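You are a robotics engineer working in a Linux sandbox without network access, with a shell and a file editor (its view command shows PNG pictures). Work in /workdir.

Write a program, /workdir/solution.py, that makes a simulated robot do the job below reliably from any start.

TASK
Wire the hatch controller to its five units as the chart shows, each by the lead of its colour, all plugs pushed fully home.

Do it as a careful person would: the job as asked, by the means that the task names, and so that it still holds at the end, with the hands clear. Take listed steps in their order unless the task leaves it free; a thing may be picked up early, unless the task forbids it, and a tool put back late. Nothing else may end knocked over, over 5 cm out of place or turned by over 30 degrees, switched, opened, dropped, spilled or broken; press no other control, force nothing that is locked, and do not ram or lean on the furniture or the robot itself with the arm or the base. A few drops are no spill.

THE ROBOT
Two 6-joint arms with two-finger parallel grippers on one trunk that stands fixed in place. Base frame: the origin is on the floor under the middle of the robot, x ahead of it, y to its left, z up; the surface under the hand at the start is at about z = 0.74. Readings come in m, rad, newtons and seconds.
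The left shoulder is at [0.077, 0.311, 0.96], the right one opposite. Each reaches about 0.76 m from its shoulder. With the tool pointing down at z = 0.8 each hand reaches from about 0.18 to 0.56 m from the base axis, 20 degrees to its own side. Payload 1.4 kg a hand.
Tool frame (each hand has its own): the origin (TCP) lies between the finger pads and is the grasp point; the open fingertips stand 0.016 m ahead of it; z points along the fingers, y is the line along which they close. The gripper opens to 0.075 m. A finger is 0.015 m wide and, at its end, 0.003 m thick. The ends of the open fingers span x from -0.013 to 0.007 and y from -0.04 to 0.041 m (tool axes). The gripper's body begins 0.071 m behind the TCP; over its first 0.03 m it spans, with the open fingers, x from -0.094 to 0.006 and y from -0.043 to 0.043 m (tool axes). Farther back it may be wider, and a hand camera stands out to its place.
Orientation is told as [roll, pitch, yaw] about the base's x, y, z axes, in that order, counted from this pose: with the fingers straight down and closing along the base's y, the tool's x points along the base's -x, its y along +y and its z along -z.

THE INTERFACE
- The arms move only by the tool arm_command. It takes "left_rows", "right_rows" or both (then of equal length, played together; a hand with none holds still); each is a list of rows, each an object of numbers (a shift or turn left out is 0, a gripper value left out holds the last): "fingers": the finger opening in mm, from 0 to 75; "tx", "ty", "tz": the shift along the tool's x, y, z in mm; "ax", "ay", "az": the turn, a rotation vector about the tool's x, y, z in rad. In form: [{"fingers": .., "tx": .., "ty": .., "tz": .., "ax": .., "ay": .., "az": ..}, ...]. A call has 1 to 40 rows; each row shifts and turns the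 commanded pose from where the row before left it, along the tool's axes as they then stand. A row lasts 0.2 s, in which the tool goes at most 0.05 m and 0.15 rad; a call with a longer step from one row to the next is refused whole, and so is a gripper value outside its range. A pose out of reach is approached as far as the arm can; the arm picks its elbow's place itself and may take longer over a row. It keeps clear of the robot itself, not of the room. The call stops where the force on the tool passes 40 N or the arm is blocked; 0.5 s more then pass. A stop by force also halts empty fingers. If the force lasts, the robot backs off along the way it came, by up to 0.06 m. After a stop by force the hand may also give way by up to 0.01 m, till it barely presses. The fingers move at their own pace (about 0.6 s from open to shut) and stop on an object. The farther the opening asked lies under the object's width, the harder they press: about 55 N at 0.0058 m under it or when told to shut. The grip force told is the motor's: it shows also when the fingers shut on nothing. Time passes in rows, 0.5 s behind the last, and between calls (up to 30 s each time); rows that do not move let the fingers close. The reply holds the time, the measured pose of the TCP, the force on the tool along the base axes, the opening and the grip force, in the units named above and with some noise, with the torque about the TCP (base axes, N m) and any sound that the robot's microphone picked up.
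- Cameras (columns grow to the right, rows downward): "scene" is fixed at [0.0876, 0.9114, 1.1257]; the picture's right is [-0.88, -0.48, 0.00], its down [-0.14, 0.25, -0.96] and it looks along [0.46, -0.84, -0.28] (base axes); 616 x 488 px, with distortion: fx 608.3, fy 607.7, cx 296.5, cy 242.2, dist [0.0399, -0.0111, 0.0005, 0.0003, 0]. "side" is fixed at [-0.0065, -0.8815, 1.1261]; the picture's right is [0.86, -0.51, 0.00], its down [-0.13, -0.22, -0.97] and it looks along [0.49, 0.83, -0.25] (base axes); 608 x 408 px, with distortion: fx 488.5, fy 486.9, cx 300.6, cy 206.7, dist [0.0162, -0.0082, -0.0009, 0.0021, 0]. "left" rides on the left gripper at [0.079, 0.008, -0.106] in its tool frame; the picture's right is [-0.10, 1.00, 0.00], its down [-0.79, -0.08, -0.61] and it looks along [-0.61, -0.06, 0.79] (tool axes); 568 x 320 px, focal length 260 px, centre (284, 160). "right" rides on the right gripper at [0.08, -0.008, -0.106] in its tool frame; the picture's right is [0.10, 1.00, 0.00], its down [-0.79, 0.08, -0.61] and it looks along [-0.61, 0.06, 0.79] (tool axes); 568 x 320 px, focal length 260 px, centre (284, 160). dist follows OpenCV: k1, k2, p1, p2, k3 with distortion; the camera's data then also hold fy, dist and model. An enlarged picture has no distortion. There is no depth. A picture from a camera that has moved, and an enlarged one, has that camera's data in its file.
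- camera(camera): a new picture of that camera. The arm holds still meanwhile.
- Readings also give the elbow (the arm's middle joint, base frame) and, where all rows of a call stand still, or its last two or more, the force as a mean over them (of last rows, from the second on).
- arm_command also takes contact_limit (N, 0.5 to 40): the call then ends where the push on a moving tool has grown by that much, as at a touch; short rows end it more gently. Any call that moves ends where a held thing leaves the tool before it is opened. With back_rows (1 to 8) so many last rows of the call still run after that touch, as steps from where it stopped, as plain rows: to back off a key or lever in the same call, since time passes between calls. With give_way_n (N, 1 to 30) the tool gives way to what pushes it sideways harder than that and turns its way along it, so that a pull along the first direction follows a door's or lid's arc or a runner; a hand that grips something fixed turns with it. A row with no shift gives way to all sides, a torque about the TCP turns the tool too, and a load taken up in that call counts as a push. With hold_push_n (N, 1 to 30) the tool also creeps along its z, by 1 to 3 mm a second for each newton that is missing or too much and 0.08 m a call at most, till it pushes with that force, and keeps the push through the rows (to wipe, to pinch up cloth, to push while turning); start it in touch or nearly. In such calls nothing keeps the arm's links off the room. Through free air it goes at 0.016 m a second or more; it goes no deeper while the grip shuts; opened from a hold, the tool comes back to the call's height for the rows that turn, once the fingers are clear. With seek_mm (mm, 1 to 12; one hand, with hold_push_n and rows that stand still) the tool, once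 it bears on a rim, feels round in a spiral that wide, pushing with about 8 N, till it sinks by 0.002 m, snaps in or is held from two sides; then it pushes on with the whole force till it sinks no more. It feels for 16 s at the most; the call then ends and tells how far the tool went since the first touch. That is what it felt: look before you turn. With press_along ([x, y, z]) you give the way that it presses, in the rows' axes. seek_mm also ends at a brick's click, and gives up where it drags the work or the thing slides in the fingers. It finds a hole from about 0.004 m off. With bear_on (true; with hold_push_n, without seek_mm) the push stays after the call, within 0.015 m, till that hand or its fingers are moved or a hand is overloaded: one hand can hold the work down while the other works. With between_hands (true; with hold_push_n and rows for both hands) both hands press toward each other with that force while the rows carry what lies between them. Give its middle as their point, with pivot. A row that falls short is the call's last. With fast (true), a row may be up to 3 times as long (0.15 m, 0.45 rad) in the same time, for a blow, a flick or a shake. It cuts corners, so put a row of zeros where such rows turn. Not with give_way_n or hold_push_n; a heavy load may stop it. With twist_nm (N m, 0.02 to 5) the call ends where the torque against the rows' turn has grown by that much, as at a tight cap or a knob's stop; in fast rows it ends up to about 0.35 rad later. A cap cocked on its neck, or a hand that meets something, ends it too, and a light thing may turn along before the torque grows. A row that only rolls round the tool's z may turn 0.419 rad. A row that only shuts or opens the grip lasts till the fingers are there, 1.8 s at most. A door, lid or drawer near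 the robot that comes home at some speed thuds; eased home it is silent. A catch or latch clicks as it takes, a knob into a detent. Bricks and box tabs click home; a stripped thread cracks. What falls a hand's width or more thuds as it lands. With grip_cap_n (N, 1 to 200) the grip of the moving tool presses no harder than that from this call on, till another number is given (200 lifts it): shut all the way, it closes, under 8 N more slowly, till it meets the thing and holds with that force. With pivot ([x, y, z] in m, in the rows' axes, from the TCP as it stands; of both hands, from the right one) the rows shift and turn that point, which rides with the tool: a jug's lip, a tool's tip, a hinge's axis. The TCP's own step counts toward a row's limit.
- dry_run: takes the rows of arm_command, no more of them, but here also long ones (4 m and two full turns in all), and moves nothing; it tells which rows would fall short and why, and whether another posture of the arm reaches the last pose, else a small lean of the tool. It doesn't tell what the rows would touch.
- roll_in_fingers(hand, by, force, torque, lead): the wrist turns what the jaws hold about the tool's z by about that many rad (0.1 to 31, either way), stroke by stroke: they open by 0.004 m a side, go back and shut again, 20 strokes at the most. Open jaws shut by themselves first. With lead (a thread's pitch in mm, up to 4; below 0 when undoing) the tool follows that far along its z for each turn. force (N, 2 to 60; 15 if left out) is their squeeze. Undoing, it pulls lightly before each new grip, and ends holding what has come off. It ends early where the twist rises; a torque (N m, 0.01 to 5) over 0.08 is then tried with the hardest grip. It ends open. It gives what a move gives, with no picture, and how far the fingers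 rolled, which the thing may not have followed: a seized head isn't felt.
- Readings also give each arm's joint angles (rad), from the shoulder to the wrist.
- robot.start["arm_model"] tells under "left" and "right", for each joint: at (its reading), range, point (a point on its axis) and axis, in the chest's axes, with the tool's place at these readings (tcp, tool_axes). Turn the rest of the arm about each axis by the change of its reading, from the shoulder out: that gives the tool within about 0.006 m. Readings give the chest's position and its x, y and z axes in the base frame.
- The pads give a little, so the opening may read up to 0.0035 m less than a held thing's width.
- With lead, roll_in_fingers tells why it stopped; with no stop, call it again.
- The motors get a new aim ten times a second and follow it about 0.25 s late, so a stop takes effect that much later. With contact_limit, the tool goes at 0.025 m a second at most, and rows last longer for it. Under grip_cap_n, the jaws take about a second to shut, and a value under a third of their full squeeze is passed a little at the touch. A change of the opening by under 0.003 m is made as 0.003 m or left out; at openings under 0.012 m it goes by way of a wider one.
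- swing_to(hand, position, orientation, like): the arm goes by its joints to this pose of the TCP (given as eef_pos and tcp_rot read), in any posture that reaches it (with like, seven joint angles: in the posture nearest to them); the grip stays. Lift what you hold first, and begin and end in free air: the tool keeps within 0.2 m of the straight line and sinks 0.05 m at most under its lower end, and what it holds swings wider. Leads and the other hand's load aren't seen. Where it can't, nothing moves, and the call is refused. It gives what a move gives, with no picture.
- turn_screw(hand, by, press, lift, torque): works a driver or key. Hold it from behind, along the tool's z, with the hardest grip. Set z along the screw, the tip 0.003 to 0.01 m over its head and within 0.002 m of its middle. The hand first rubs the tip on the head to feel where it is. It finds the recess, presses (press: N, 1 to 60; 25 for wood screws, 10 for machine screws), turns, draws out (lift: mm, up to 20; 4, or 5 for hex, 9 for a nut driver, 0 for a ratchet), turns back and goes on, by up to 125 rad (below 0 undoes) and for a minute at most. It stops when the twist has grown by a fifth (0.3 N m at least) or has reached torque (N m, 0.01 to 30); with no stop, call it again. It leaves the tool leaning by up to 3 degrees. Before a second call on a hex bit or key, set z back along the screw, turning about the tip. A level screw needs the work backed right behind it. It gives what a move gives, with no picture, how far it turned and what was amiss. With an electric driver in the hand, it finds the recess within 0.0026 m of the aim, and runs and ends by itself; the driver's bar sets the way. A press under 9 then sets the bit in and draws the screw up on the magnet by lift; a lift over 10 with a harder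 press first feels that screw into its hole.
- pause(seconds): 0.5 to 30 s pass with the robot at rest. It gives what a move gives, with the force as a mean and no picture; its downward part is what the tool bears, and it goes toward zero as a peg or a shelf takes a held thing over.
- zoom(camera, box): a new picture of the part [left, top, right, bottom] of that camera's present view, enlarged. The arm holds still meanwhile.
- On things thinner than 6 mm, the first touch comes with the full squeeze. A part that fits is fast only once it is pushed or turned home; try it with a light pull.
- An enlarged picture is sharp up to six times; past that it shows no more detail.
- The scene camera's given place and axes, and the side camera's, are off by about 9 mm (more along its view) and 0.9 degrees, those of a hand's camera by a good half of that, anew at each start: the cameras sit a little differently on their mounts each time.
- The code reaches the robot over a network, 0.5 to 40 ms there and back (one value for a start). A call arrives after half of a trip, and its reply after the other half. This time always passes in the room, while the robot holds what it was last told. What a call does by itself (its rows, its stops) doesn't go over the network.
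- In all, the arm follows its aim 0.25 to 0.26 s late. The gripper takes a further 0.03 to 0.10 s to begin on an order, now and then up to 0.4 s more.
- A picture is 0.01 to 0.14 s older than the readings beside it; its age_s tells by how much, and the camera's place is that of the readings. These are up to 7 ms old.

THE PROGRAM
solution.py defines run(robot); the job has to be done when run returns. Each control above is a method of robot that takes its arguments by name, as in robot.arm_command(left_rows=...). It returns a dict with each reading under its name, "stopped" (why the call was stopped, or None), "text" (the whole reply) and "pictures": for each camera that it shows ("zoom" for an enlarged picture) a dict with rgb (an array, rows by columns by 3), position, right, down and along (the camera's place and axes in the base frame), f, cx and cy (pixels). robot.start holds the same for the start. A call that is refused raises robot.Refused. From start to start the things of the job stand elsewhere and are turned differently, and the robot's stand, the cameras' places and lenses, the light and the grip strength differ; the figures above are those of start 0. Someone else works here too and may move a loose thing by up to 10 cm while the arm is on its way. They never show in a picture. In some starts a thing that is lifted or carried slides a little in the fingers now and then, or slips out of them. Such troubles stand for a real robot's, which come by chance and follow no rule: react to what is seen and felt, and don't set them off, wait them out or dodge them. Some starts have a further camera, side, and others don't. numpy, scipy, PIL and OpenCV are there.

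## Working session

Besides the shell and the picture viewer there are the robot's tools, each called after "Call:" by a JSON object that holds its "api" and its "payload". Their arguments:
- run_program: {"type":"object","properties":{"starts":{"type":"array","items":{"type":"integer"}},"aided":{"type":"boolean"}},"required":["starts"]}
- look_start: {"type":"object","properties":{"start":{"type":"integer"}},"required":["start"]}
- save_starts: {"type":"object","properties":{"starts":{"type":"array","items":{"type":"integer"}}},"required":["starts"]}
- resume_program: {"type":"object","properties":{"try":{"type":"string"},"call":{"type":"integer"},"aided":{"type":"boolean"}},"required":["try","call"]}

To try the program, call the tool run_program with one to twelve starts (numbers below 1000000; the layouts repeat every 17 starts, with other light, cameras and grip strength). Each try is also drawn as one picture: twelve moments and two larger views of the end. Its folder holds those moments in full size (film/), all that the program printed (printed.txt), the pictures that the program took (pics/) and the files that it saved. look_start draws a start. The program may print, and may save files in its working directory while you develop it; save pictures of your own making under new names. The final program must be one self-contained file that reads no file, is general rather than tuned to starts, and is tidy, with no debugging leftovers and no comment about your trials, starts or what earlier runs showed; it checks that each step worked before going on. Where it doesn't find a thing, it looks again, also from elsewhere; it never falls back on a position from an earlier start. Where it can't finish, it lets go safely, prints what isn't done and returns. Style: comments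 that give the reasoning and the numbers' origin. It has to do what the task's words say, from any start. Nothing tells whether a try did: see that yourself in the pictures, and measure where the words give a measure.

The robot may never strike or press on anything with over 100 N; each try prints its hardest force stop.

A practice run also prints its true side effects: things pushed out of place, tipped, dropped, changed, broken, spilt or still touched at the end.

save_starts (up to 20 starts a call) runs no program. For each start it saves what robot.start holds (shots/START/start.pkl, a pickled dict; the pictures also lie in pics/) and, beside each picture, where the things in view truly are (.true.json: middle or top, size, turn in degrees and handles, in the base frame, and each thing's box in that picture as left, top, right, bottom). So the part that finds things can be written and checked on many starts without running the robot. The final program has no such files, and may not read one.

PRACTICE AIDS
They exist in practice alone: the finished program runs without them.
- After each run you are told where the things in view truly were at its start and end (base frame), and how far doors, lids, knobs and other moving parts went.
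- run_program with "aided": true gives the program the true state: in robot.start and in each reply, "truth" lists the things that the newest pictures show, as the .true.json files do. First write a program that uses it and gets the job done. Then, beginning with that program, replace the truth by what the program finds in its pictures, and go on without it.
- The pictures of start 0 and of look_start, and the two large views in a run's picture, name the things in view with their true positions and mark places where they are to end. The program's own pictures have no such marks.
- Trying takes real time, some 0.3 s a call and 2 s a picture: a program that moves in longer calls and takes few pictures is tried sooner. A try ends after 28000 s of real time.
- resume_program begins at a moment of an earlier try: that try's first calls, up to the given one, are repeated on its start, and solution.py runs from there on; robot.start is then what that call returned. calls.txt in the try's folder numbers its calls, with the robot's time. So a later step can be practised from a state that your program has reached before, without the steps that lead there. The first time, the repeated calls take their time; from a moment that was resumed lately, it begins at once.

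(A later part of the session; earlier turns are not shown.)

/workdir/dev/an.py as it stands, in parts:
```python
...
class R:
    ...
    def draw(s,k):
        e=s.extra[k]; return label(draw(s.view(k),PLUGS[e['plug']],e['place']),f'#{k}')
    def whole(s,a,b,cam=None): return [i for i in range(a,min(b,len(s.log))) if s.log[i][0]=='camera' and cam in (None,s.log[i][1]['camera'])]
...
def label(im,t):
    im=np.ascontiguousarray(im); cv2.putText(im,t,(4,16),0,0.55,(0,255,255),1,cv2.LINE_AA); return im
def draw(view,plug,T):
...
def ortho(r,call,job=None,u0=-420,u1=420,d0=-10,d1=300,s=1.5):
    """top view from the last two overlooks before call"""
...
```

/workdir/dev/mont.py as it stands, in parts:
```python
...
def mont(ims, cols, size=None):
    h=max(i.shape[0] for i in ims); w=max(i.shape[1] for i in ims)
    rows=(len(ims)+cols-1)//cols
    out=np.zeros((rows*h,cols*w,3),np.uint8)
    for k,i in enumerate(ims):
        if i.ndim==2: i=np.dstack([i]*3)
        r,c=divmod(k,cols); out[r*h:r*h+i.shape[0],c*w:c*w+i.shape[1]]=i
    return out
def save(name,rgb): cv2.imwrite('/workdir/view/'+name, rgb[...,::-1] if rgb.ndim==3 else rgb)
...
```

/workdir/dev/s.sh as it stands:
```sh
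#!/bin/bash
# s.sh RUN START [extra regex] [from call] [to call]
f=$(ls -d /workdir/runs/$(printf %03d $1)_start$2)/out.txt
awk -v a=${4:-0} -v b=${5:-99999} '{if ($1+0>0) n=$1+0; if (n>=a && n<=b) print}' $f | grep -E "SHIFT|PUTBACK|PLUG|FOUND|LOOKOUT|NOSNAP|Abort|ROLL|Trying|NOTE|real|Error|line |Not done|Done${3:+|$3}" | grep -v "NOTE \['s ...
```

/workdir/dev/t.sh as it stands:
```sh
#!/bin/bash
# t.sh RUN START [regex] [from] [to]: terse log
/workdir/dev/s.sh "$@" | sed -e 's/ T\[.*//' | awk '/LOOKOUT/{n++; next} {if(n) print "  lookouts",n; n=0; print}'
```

Call:
{"api": "run_program", "payload": {"starts": [48,52,20,22,24,26,33,17], "aided": true}}

```text
start 48: the program ran to its end; ended at 676 s after 891 calls; force stops 0; side effects: none; picture: runs/016_start48/film.png
truly, at the start (base frame, m): red lead middle [0.706, -0.397, 0.743]; red plug middle [0.598, -0.417, 0.746], turned 117.0 degrees; red plug middle [0.625, -0.47, 0.746], turned 117.0 degrees; green lead middle [0.358, -0.084, 0.742]; green plug middle [0.474, -0.093, 0.746], turned -108.0 degrees; green plug middle [0.444, -0.146, 0.746], turned -109.0 degrees; white lead middle [0.318, 0.243, 0.743]; white plug middle [0.42, 0.283, 0.746], turned -85.0 degrees; white plug middle [0.425, 0.223, 0.746], turned -85.0 degrees; yellow lead middle [0.649, 0.466, 0.743]; yellow plug middle [0.542, 0.496, 0.747], turned 90.0 degrees; yellow plug middle [0.543, 0.436, 0.747], turned 90.0 degrees; blue lead middle [0.335, 0.046, 0.744]; blue plug middle [0.412, 0.127, 0.745], turned -57.0 degrees; blue plug middle [0.45, 0.064, 0.745], turned -69.0 degrees
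truly, at the end (base frame, m): red lead middle [0.382, 0.109, 0.756]; red plug middle [0.49, 0.076, 0.778], turned -90.0 degrees; red plug middle [0.49, 0.15, 0.778], turned -90.0 degrees; green lead middle [0.379, 0.125, 0.754]; green plug middle [0.492, 0.222, 0.778], turned -90.0 degrees; green plug middle [0.492, 0.038, 0.778], turned -90.0 degrees; white lead middle [0.39, 0.148, 0.753]; white plug middle [0.49, 0.3, 0.778], turned -90.0 degrees; white plug middle [0.49, 0.0, 0.778], turned -91.0 degrees; yellow lead middle [0.381, -0.11, 0.755]; yellow plug middle [0.491, -0.18, 0.777], turned -91.0 degrees; yellow plug middle [0.491, -0.076, 0.778], turned -90.0 degrees; blue lead middle [0.386, -0.167, 0.753]; blue plug middle [0.489, -0.038, 0.778], turned -90.0 degrees; blue plug middle [0.489, -0.295, 0.778], turned -90.0 degrees

start 52: the program ran to its end; ended at 891 s after 1151 calls; force stops 0; side effects: none; picture: runs/016_start52/film.png
truly, at the start (base frame, m): red lead middle [0.698, -0.294, 0.743]; red plug middle [0.588, -0.293, 0.746], turned 105.0 degrees; red plug middle [0.604, -0.351, 0.746], turned 105.0 degrees; green lead middle [0.218, -0.071, 0.74]; green plug middle [0.326, -0.049, 0.746], turned -94.0 degrees; green plug middle [0.323, -0.108, 0.746], turned -94.0 degrees; white lead middle [0.307, 0.417, 0.743]; white plug middle [0.414, 0.44, 0.746], turned -94.0 degrees; white plug middle [0.41, 0.38, 0.746], turned -94.0 degrees; yellow lead middle [0.742, 0.451, 0.743]; yellow plug middle [0.637, 0.457, 0.747], turned 96.0 degrees; yellow plug middle [0.643, 0.397, 0.747], turned 96.0 degrees; blue lead middle [0.282, 0.171, 0.742]; blue plug middle [0.388, 0.195, 0.745], turned -94.0 degrees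; blue plug middle [0.385, 0.135, 0.745], turned -94.0 degrees; wiring chart middle [0.653, 0.114, 0.873], turned -93.0 degrees
truly, at the end (base frame, m): red lead middle [0.333, 0.214, 0.757]; red plug middle [0.44, 0.176, 0.778], turned -90.0 degrees; red plug middle [0.44, 0.25, 0.778], turned -90.0 degrees; green lead middle [0.331, 0.226, 0.754]; green plug middle [0.442, 0.322, 0.778], turned -90.0 degrees; green plug middle [0.442, 0.138, 0.778], turned -90.0 degrees; white lead middle [0.34, 0.25, 0.753]; white plug middle [0.44, 0.4, 0.778], turned -90.0 degrees; white plug middle [0.44, 0.1, 0.778], turned -90.0 degrees; yellow lead middle [0.338, -0.048, 0.757]; yellow plug middle [0.439, -0.082, 0.779], turned -85.0 degrees; yellow plug middle [0.441, 0.024, 0.778], turned -90.0 degrees; blue lead middle [0.332, -0.048, 0.754]; blue plug middle [0.439, 0.062, 0.778], turned -90.0 degrees; blue plug middle [0.439, -0.195, 0.778], turned -90.0 degrees

start 20: the program ran to its end; ended at 663 s after 880 calls; force stops 0; side effects: none; picture: runs/016_start20/film.png
truly, at the start (base frame, m): red lead middle [0.504, -0.538, 0.743]; red plug middle [0.438, -0.451, 0.746], turned 54.0 degrees; red plug middle [0.402, -0.499, 0.746], turned 54.0 degrees; green lead middle [0.28, -0.229, 0.742]; green plug middle [0.361, -0.153, 0.746], turned -62.0 degrees; green plug middle [0.389, -0.206, 0.746], turned -62.0 degrees; white lead middle [0.275, 0.243, 0.743]; white plug middle [0.378, 0.21, 0.746], turned -124.0 degrees; white plug middle [0.345, 0.16, 0.746], turned -124.0 degrees; yellow lead middle [0.625, 0.382, 0.743]; yellow plug middle [0.522, 0.424, 0.747], turned 83.0 degrees; yellow plug middle [0.515, 0.365, 0.747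], turned 83.0 degrees; blue lead middle [0.296, 0.043, 0.742]; blue plug middle [0.404, 0.06, 0.745], turned -97.0 degrees; blue plug middle [0.397, 0.0, 0.745], turned -97.0 degrees; wiring chart middle [0.662, -0.053, 0.873], turned -89.0 degrees
truly, at the end (base frame, m): red lead middle [0.334, 0.067, 0.758]; red plug middle [0.44, 0.026, 0.777], turned -91.0 degrees; red plug middle [0.44, 0.1, 0.778], turned -90.0 degrees; green lead middle [0.342, 0.03, 0.757]; green plug middle [0.442, 0.172, 0.778], turned -90.0 degrees; green plug middle [0.442, -0.012, 0.778], turned -90.0 degrees; white lead middle [0.339, 0.098, 0.752]; white plug middle [0.44, 0.25, 0.778], turned -89.0 degrees; white plug middle [0.44, -0.05, 0.778], turned -90.0 degrees; yellow lead middle [0.332, -0.165, 0.755]; yellow plug middle [0.441, -0.23, 0.778], turned -90.0 degrees; yellow plug middle [0.441, -0.125, 0.778], turned -92.0 degrees; blue lead middle [0.336, -0.214, 0.753]; blue plug middle [0.439, -0.088, 0.778], turned -90.0 degrees; blue plug middle [0.439, -0.345, 0.778], turned -90.0 degrees

start 22: the program ran to its end; ended at 837 s after 1294 calls; force stops 1, the hardest at 40 N; side effects: wire yellow b is still touched; picture: runs/016_start22/film.png
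truly, at the start (base frame, m): red lead middle [0.697, -0.483, 0.743]; red plug middle [0.633, -0.395, 0.746], turned 52.0 degrees; red plug middle [0.596, -0.442, 0.746], turned 52.0 degrees; green lead middle [0.274, -0.297, 0.742]; green plug middle [0.376, -0.252, 0.746], turned -82.0 degrees; green plug middle [0.385, -0.312, 0.746], turned -82.0 degrees; white lead middle [0.279, 0.227, 0.743]; white plug middle [0.367, 0.294, 0.746], turned -69.0 degrees; white plug middle [0.388, 0.238, 0.746], turned -69.0 degrees; yellow lead middle [0.497, 0.47, 0.743]; yellow plug middle [0.392, 0.434, 0.747], turned 124.0 degrees; yellow plug middle [0.426, 0.385, 0.747], turned 124.0 degrees; blue lead middle [0.296, 0.106, 0.744]; blue plug middle [0.398, 0.125, 0.745], turned -95.0 degrees; blue plug middle [0.401, 0.066, 0.745], turned -91.0 degrees; wiring chart middle [0.662, -0.035, 0.873], turned -91.0 degrees
truly, at the end (base frame, m): red lead middle [0.697, -0.483, 0.743]; red plug middle [0.633, -0.395, 0.746], turned 52.0 degrees; red plug middle [0.596, -0.442, 0.746], turned 52.0 degrees; green lead middle [0.331, 0.121, 0.754]; green plug middle [0.442, 0.222, 0.778], turned -90.0 degrees; green plug middle [0.442, 0.038, 0.778], turned -90.0 degrees; white lead middle [0.339, 0.146, 0.753]; white plug middle [0.44, 0.3, 0.778], turned -90.0 degrees; white plug middle [0.44, 0.0, 0.778], turned -90.0 degrees; yellow lead middle [0.271, -0.322, 0.873]; yellow plug middle [0.441, -0.181, 0.778], turned -89.0 degrees; yellow plug middle [0.204, -0.447, 0.981], turned -68.0 degrees; blue lead middle [0.336, -0.164, 0.753]; blue plug middle [0.439, -0.038, 0.778], turned -90.0 degrees; blue plug middle [0.439, -0.294, 0.778], turned -92.0 degrees
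EXC

start 24: the program ran to its end; ended at 690 s after 928 calls; force stops 0; side effects: none; picture: runs/016_start24/film.png
truly, at the start (base frame, m): red lead middle [0.708, -0.474, 0.743]; red plug middle [0.632, -0.395, 0.746], turned 60.0 degrees; red plug middle [0.602, -0.447, 0.746], turned 60.0 degrees; green lead middle [0.294, -0.176, 0.742]; green plug middle [0.396, -0.129, 0.746], turned -81.0 degrees; green plug middle [0.405, -0.188, 0.746], turned -81.0 degrees; white lead middle [0.278, 0.303, 0.743]; white plug middle [0.385, 0.321, 0.746], turned -96.0 degrees; white plug middle [0.379, 0.261, 0.746], turned -96.0 degrees; yellow lead middle [0.747, 0.363, 0.743]; yellow plug middle [0.664, 0.353, 0.747], turned 85.0 degrees; yellow plug middle [0.659, 0.293, 0.747], turned 85.0 degrees; blue lead middle [0.264, 0.017, 0.742]; blue plug middle [0.372, 0.008, 0.745], turned -111.0 degrees; blue plug middle [0.351, -0.049, 0.745], turned -111.0 degrees; wiring chart middle [0.664, 0.028, 0.873], turned -94.0 degrees
truly, at the end (base frame, m): red lead middle [0.334, 0.118, 0.758]; red plug middle [0.44, 0.076, 0.778], turned -90.0 degrees; red plug middle [0.44, 0.15, 0.778], turned -90.0 degrees; green lead middle [0.331, 0.125, 0.754]; green plug middle [0.442, 0.222, 0.778], turned -90.0 degrees; green plug middle [0.442, 0.038, 0.778], turned -90.0 degrees; white lead middle [0.339, 0.152, 0.753]; white plug middle [0.44, 0.3, 0.778], turned -89.0 degrees; white plug middle [0.44, 0.0, 0.778], turned -90.0 degrees; yellow lead middle [0.336, -0.157, 0.754]; yellow plug middle [0.441, -0.18, 0.778], turned -90.0 degrees; yellow plug middle [0.44, -0.076, 0.777], turned -91.0 degrees; blue lead middle [0.336, -0.166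, 0.753]; blue plug middle [0.439, -0.038, 0.778], turned -90.0 degrees; blue plug middle [0.44, -0.295, 0.778], turned -90.0 degrees

start 26: the program ran to its end; ended at 589 s after 760 calls; force stops 0; side effects: none; picture: runs/016_start26/film.png
truly, at the start (base frame, m): red lead middle [0.641, -0.381, 0.743]; red plug middle [0.546, -0.326, 0.746], turned 76.0 degrees; red plug middle [0.531, -0.384, 0.746], turned 76.0 degrees; green lead middle [0.304, -0.195, 0.742]; green plug middle [0.411, -0.162, 0.746], turned -88.0 degrees; green plug middle [0.412, -0.221, 0.746], turned -88.0 degrees; white lead middle [0.281, 0.35, 0.743]; white plug middle [0.388, 0.332, 0.746], turned -115.0 degrees; white plug middle [0.363, 0.278, 0.746], turned -115.0 degrees; yellow lead middle [0.741, 0.422, 0.743]; yellow plug middle [0.634, 0.451, 0.747], turned 91.0 degrees; yellow plug middle [0.635, 0.391, 0.747], turned 91.0 degrees; blue lead middle [0.295, 0.098, 0.742]; blue plug middle [0.4, 0.067, 0.745], turned -122.0 degrees; blue plug middle [0.368, 0.016, 0.745], turned -122.0 degrees; wiring chart middle [0.651, 0.095, 0.873], turned -86.0 degrees
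truly, at the end (base frame, m): red lead middle [0.332, 0.214, 0.756]; red plug middle [0.44, 0.176, 0.778], turned -90.0 degrees; red plug middle [0.44, 0.25, 0.778], turned -90.0 degrees; green lead middle [0.331, 0.221, 0.754]; green plug middle [0.442, 0.322, 0.778], turned -90.0 degrees; green plug middle [0.442, 0.138, 0.778], turned -90.0 degrees; white lead middle [0.339, 0.248, 0.753]; white plug middle [0.44, 0.4, 0.778], turned -90.0 degrees; white plug middle [0.44, 0.1, 0.778], turned -90.0 degrees; yellow lead middle [0.34, 0.031, 0.76]; yellow plug middle [0.44, -0.078, 0.778], turned -95.0 degrees; yellow plug middle [0.441, 0.024, 0.778], turned -90.0 degrees; blue lead middle [0.335, -0.069, 0.753]; blue plug middle [0.439, 0.062, 0.778], turned -90.0 degrees; blue plug middle [0.439, -0.195, 0.778], turned -90.0 degrees

start 33: the program ran to its end; ended at 653 s after 883 calls; force stops 0; side effects: none; picture: runs/016_start33/film.png
truly, at the start (base frame, m): red lead middle [0.652, -0.391, 0.743]; red plug middle [0.543, -0.402, 0.746], turned 112.0 degrees; red plug middle [0.566, -0.457, 0.746], turned 112.0 degrees; green lead middle [0.304, -0.13, 0.744]; green plug middle [0.414, -0.144, 0.746], turned -115.0 degrees; green plug middle [0.393, -0.204, 0.746], turned -115.0 degrees; white lead middle [0.335, 0.214, 0.743]; white plug middle [0.41, 0.294, 0.746], turned -59.0 degrees; white plug middle [0.441, 0.242, 0.746], turned -59.0 degrees; yellow lead middle [0.608, 0.46, 0.743]; yellow plug middle [0.498, 0.442, 0.747], turned 114.0 degrees; yellow plug middle [0.523, 0.388, 0.747], turned 114.0 degrees; blue lead middle [0.34, -0.008, 0.742]; blue plug middle [0.405, 0.079, 0.745], turned -53.0 degrees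; blue plug middle [0.441, 0.032, 0.745], turned -53.0 degrees; wiring chart middle [0.712, -0.026, 0.873], turned -88.0 degrees
truly, at the end (base frame, m): red lead middle [0.385, 0.121, 0.758]; red plug middle [0.49, 0.076, 0.778], turned -90.0 degrees; red plug middle [0.49, 0.15, 0.778], turned -90.0 degrees; green lead middle [0.381, 0.12, 0.754]; green plug middle [0.492, 0.222, 0.778], turned -90.0 degrees; green plug middle [0.492, 0.038, 0.778], turned -90.0 degrees; white lead middle [0.389, 0.149, 0.753]; white plug middle [0.49, 0.3, 0.778], turned -89.0 degrees; white plug middle [0.49, 0.0, 0.778], turned -90.0 degrees; yellow lead middle [0.399, -0.074, 0.761]; yellow plug middle [0.491, -0.18, 0.778], turned -90.0 degrees; yellow plug middle [0.491, -0.076, 0.778], turned -90.0 degrees; blue lead middle [0.383, -0.172, 0.753]; blue plug middle [0.489, -0.038, 0.778], turned -90.0 degrees; blue plug middle [0.489, -0.295, 0.778], turned -90.0 degrees

start 17: the program ran to its end; ended at 1101 s after 1624 calls; force stops 0; side effects: none; picture: runs/016_start17/film.png
truly, at the start (base frame, m): red lead middle [0.741, -0.307, 0.743]; red plug middle [0.621, -0.303, 0.746], turned 119.0 degrees; red plug middle [0.65, -0.356, 0.746], turned 119.0 degrees; green lead middle [0.275, -0.258, 0.742]; green plug middle [0.371, -0.203, 0.746], turned -75.0 degrees; green plug middle [0.386, -0.26, 0.746], turned -75.0 degrees; white lead middle [0.287, 0.197, 0.742]; white plug middle [0.376, 0.253, 0.746], turned -75.0 degrees; white plug middle [0.395, 0.197, 0.746], turned -74.0 degrees; yellow lead middle [0.736, 0.397, 0.743]; yellow plug middle [0.633, 0.437, 0.747], turned 84.0 degrees; yellow plug middle [0.627, 0.378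, 0.747], turned 84.0 degrees; blue lead middle [0.299, 0.0, 0.742]; blue plug middle [0.399, 0.035, 0.745], turned -84.0 degrees; blue plug middle [0.407, -0.023, 0.745], turned -87.0 degrees
truly, at the end (base frame, m): red lead middle [0.287, 0.137, 0.703]; red plug middle [0.23, 0.122, 0.504], turned -179.0 degrees; red plug middle [0.49, 0.15, 0.778], turned -89.0 degrees; green lead middle [0.392, 0.078, 0.76]; green plug middle [0.491, 0.222, 0.778], turned -90.0 degrees; green plug middle [0.492, 0.038, 0.778], turned -89.0 degrees; white lead middle [0.39, 0.151, 0.753]; white plug middle [0.49, 0.3, 0.778], turned -89.0 degrees; white plug middle [0.49, 0.0, 0.778], turned -90.0 degrees; yellow lead middle [0.384, -0.132, 0.754]; yellow plug middle [0.491, -0.18, 0.777], turned -90.0 degrees; yellow plug middle [0.491, -0.076, 0.777], turned -90.0 degrees; blue lead middle [0.386, -0.165, 0.752]; blue plug middle [0.489, -0.038, 0.778], turned -90.0 degrees; blue plug middle [0.489, -0.295, 0.778], turned -90.0 degrees
EXC
```

```bash
cd /workdir; cp -r parts dev/parts_016; for s in 52 26 22 17; do echo == $s; n=$(grep -m1 'FOUND yellow' runs/016_start$s/out.txt | awk '{print $1}'); dev/t.sh 16 $s '^ *[0-9]+ +[0-9]+ [A-Z]|Trying|Done' $n | grep -v File | cut -c1-130 | awk '!/no loose/ || !s++' | uniq | head -40; done
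```

```text
== 52
 619 427 FOUND yellow (d-181 u-356 -175°)0.90 (d-187 u-297 -175°)0.94
 619 427 SHIFT yellow left (d-181 u-356 -175°) -> (d105 u155 -130°) 0.15 B28 b14 skew12 
 651 468 FOUND yellow (d163 u-235 78°)0.99 (d89 u152 -90°)0.99
 651 468 PLUG SCREEN yellow left (d89 u152 -90°) F35 b16 
 701 508 FOUND yellow (d163 u-235 78°)0.99
 701 508 PLUG port 5 yellow left (d163 u-235 78°) F35 b16 
 734 541 NOSNAP 24 -0.36 
 737 544 NOSNAP 28 -0.25 
 ! the yellow plug isn't home in port 5.
 757 552 FOUND yellow (d40 u97 167°)0.68 (d42 u82 -48°)0.98
 757 552 SHIFT yellow right (d42 u82 -48°) -> (d90 u95 -19°) 0.091 B-24 b14 skew24 
 795 586 FOUND yellow (d85 u96 -48°)0.97
 795 586 PLUG port 5 yellow left (d85 u96 -48°) F35 b16 
  lookouts 1
 854 630 FOUND red (d-147 u450 -165°)1.00 (d-134 u394 -165°)1.00 
 854 630 SHIFT red right (d-147 u450 -165°) -> (d105 u20 130°) 0.337 B20 b14 
 891 673 FOUND red (d90 u28 102°)0.87 (d176 u460 -121°)1.00 (d95 u17 99°)0.78
 891 673 SHIFT red left (d90 u28 102°) -> (d90 u-144 59°) 0.014 B10 b14 
 923 699 FOUND red (d92 u-140 73°)1.00 (d154 u282 -103°)1.00
 923 699 PLUG MOTOR red left (d92 u-140 73°) F35 b16 
 973 737 FOUND red (d168 u165 -94°)1.00
 973 737 PLUG port 1 red left (d168 u165 -94°) F35 b16 
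 990 760 NOTE ['heard: pop'] 
1065 816 FOUND blue (d100 u205 -140°)0.86
1065 816 SHIFT blue right (d100 u205 -140°) -> (d105 u290 -50°) 0.012 B10 b14 
 ! the blue plug has slipped out.
1092 841 FOUND blue (d51 u330 -52°)1.00
1092 841 PLUG READER blue right (d51 u330 -52°) F35 b16 
Done: all ten plugs are seen to be home.
real 1227 cpu 72
== 26
 389 264 FOUND yellow (d-179 u-349 178°)0.84 (d-180 u-290 179°)0.96
 389 264 SHIFT yellow left (d-179 u-349 178°) -> (d105 u110 -130°) 0.175 B35 b14 skew-12 
 430 313 FOUND yellow (d141 u-276 94°)1.00 (d90 u119 -84°)0.98
 430 313 PLUG SCREEN yellow left (d90 u119 -84°) F35 b16 
 480 351 FOUND yellow (d151 u-224 120°)1.00
 480 351 SHIFT yellow left (d151 u-224 120°) -> (d105 u80 29°) 0.013 F10 b14 
 512 382 FOUND yellow (d101 u82 13°)1.00
 512 382 PLUG port 5 yellow left (d101 u82 13°) F35 b16 
  lookouts 1
 571 423 FOUND red (d-75 u483 164°)1.00 (d-94 u426 164°)1.00 
 571 423 SHIFT red right (d-75 u483 164°) -> (d120 u-39 130°) 0.321 B0 b14 skew-12 
 603 458 FOUND red (d115 u-32 94°)0.89 (d148 u340 -75°)1.00
 603 458 SHIFT red left (d115 u-32 94°) -> (d90 u-144 59°) 0.014 B10 b14 
 635 482 FOUND red (d87 u-140 78°)1.00 (d158 u277 -100°)1.00
 635 482 PLUG MOTOR red left (d87 u-140 78°) F35 b16 
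 685 518 FOUND red (d177 u162 -97°)1.00
 685 518 PLUG port 1 red left (d177 u162 -97°) F35 b16 
Done: all ten plugs are seen to be home.
real 891 cpu 42
== 22
 481 308 FOUND yellow (d26 u-385 -143°)1.00 (d60 u-434 -143°)1.00
 481 308 SHIFT yellow left (d60 u-434 -143°) -> (d90 u140 -120°) 0.127 B0 b14 
 514 346 FOUND yellow (d114 u-303 90°)0.97 (d88 u134 -101°)0.90
 514 346 SHIFT yellow right (d88 u134 -101°) -> (d105 u185 -50°) 0.012 B10 b14 
 546 375 FOUND yellow (d140 u-278 105°)1.00 (d103 u161 -87°)0.91
 546 375 PLUG SCREEN yellow right (d103 u161 -87°) F35 b16 skew24 
 613 425 NOSNAP 24 -1.93 
 635 436 FOUND yellow (d171 u-122 89°)1.00
 635 436 PLUG port 5 yellow right (d171 u-122 89°) F35 b16 
 ! stopped in row 1 (right hand): the force on the tool passed its limit at 40 N (the readings are from after the stop).
  lookouts 1
 673 465 FOUND yellow (d6 u317 -73°)0.74 
 ! the yellow plug lies where no hand can take it.
  lookouts 12
 ! no loose yellow plug is to be seen.
  lookouts 12
 if _tries[name] > MAX_TRIES: raise Abort(name)
<run_path>.Abort: port 5
real 1331 cpu 98
== 17
 543 338 FOUND yellow (d-128 u-437 175°)1.00 (d-122 u-377 175°)0.88
 543 338 SHIFT yellow left (d-128 u-437 175°) -> (d105 u65 -130°) 0.248 B28 b14 
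 575 380 FOUND yellow (d140 u-309 80°)1.00 (d106 u66 -74°)0.95
 575 380 PLUG SCREEN yellow right (d106 u66 -74°) F35 b16 skew12 
 626 416 FOUND yellow (d167 u-119 93°)1.00
 626 416 PLUG port 5 yellow right (d167 u-119 93°) F35 b16 
  lookouts 3
 699 473 FOUND red (d-146 u356 -149°)1.00 (d-113 u307 -149°)1.00 
 699 473 SHIFT red right (d-146 u356 -149°) -> (d90 u20 119°) 0.302 B35 b14 
  lookouts 12
 814 570 FOUND red (d148 u54 62°)0.78 
 814 570 PLUG MOTOR red left (d148 u54 62°) F35 b16 skew-12 
  lookouts 12
 ! no loose red plug is to be seen.
  lookouts 12
 if _tries[name] > MAX_TRIES: raise Abort(name)
<run_path>.Abort: port 1
real 1426 cpu 119
```

```bash
cd /workdir; dev/py <<'EOF'
ims=[]
for n,st,C in ((16,52,(651,701,795,854,891,923,973,1065,1092)),(16,26,(430,480,512,571,603,635,685)),(16,17,(575,626,699,725))):
    r=R(n,st)
    for c in C: ims.append(label(ortho(r,c,u0=-380,u1=500,s=1.55),f'      st{st}'))
save('a.png',mont(ims,3))
EOF
```

```text
(no output)
```

View /workdir/view/a.png

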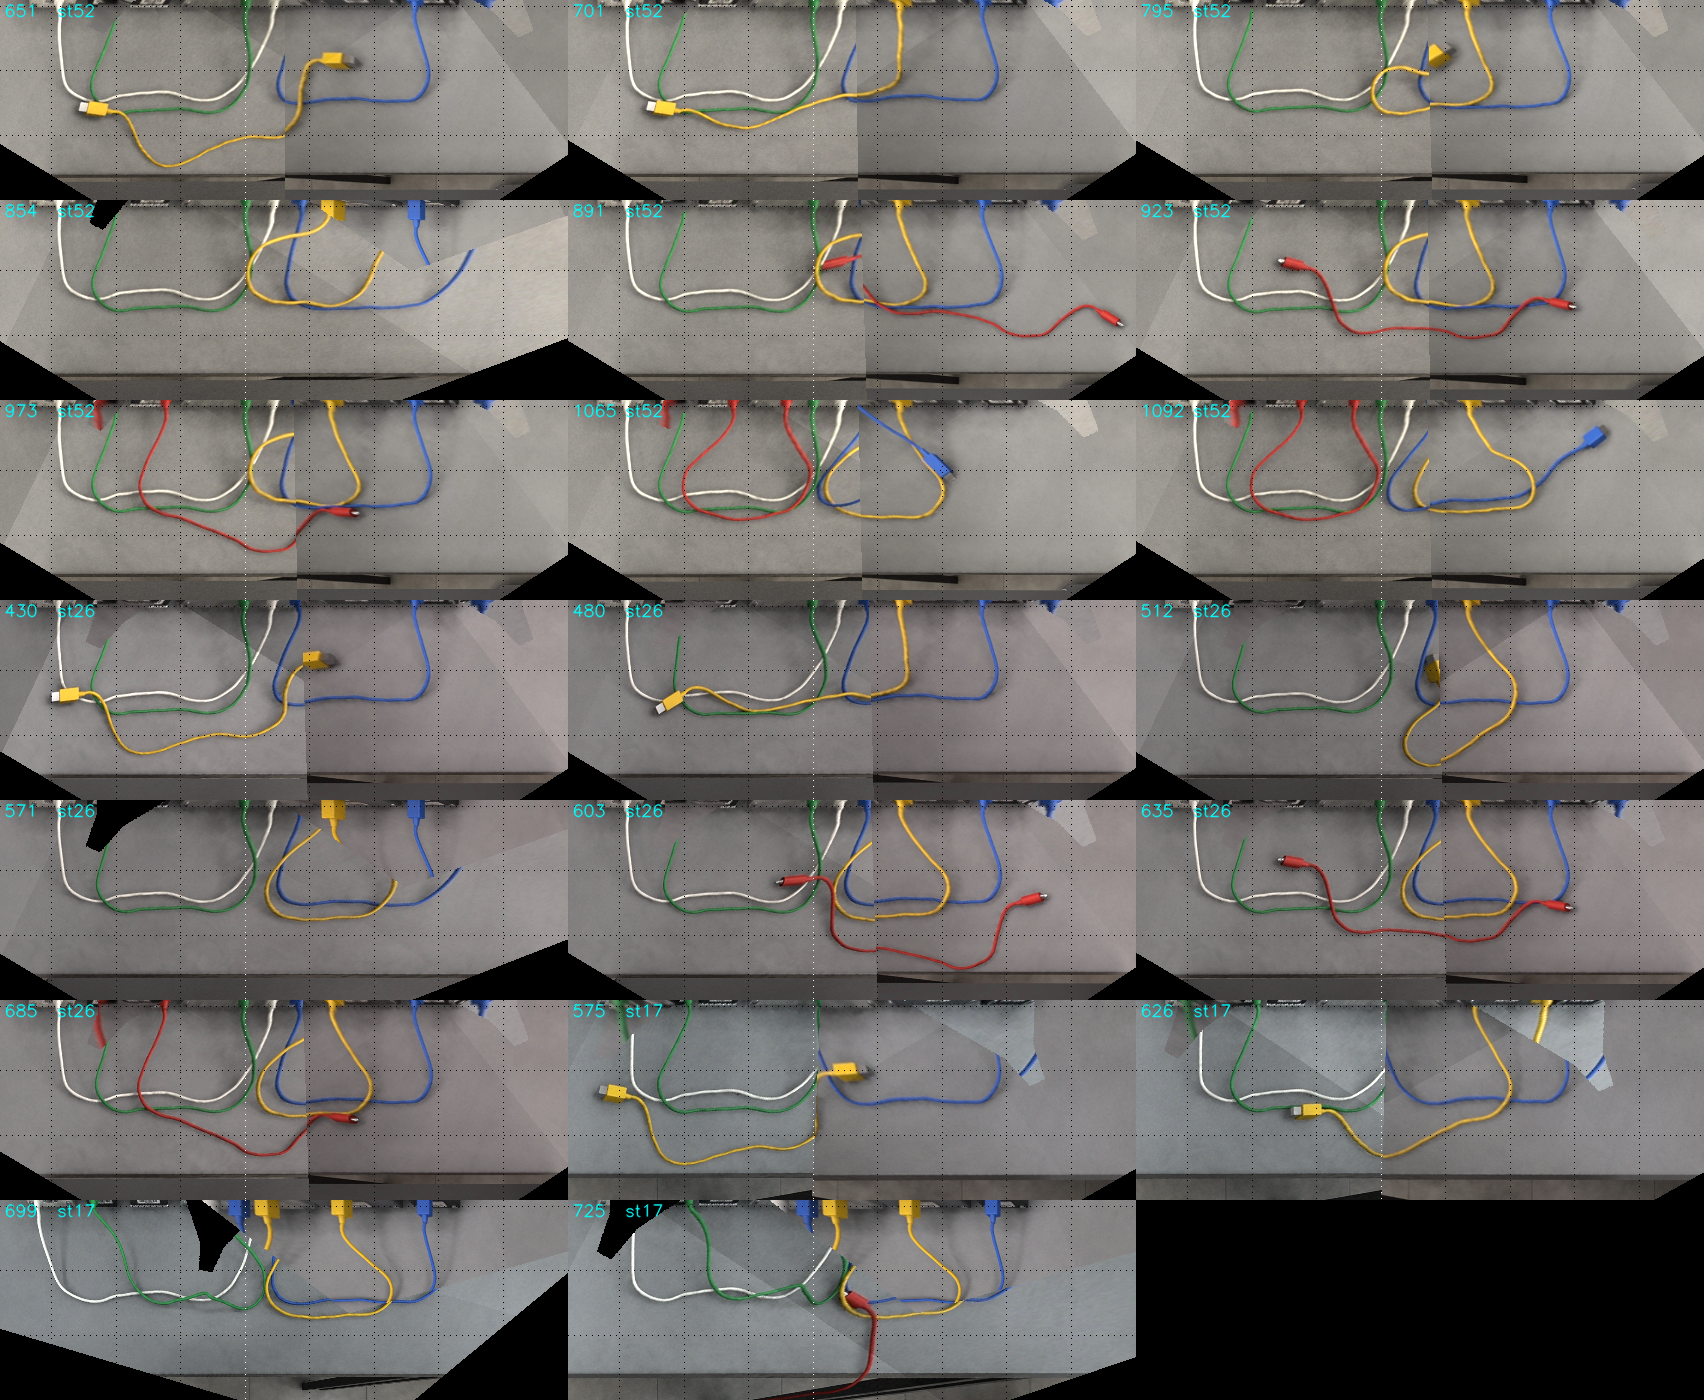

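```bash
cd /workdir; dev/t.sh 16 52 'hold|down|width|close|held|enter' 973 1010; dev/t.sh 16 26 'hold|down|width|close|held|enter' 685 720; dev/t.sh 16 22 'hold|down|width|close|held|enter|NOTE' 635 660;  dev/py <<'EOF'
ims=[]
for st,a,b in ((52,973,1000),(26,685,712),(22,635,660)):
    r=R(16,st)
    K=[k for k,e in enumerate(r.extra) if e['kind'] in('close','held') and a<e['call']<b]
    ims+=[r.draw(k) for k in K[-2:]]+[label(r.im(i),str(i)) for i in r.whole(a,b)[2:3]]
save('a.png',mont(ims,3))
EOF
```

```text
 973 737 FOUND red (d168 u165 -94°)1.00
 973 737 PLUG port 1 red left (d168 u165 -94°) F35 b16 
 977 742 close red 0.96 103 [-1.75 -2.84 1.42 -0.08 -1.39 0.05] #118
 977 742 hold F35 b16 {14: 0.32, 16: 0.34, 19: 0.38, 22: 0.45} 
 981 744 close red 0.98 85 [-1.13 0.75 0.84 0.04 0.33 0.15] #119
 982 746 down [ 0.76 -1.97 3.44] 
 984 749 down [1.88 5.38 3.07] 
 986 752 down [-2.47 -3.43 0.72] 
 988 754 width -1.80 
 990 760 NOTE ['heard: pop'] 
 994 761 held red [-2.18 -0.46 1.23 0. -0.39 -0.7 ] 0.78 59 11.20 #120
1007 770 enter port 1 [0. 0.] [-1.76 -0.34 1.28] [ 3.15 -0.07 -0.22] [ 6.14 -0.09 -0.27] 
 685 518 FOUND red (d177 u162 -97°)1.00
 685 518 PLUG port 1 red left (d177 u162 -97°) F35 b16 
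 689 523 close red 1.00 106 [ 1.85 -0.73 3.22 0.04 -2.28 -0.44] #79
 689 523 hold F35 b16 {14: 0.29, 16: 0.25, 19: 0.2, 22: 0.16} 
 693 525 close red 1.00 91 [-1.48 1.2 0.36 -0.04 0.53 0.22] #80
 694 527 down [ 1.23 -2.29 3.54] 
 696 530 down [0.65 3.6 0.78] 
 698 532 down [-1.54 -2.32 0.6 ] 
 700 534 width -1.60 
 706 541 held red [-2.02 -0.15 1.24 0.06 0.11 0.06] 0.73 58 11.30 #81
 719 550 enter port 1 [0. 0.] [-3.43 0.08 0.51] [ 2.64 -0.13 -0.11] [ 5.03 -0.15 -0.2 ] 
 635 436 FOUND yellow (d171 u-122 89°)1.00
 635 436 PLUG port 5 yellow right (d171 u-122 89°) F35 b16 
 639 442 close yellow 1.00 126 [ 4.1 -1.16 0.79 0.4 -0.41 0.17] #72
 639 442 hold F35 b16 {14: 0.25, 16: 0.25, 19: 0.25, 22: 0.25} 
 643 443 close yellow 1.00 115 [0.15 0.06 0.19 0.65 0.16 0.03] #73
 644 445 down [-0.73 0.42 2.77] 
 646 448 down [ 0.67 -1.47 -0.54] 
 ! stopped in row 1 (right hand): the force on the tool passed its limit at 40 N (the readings are from after the stop).
```

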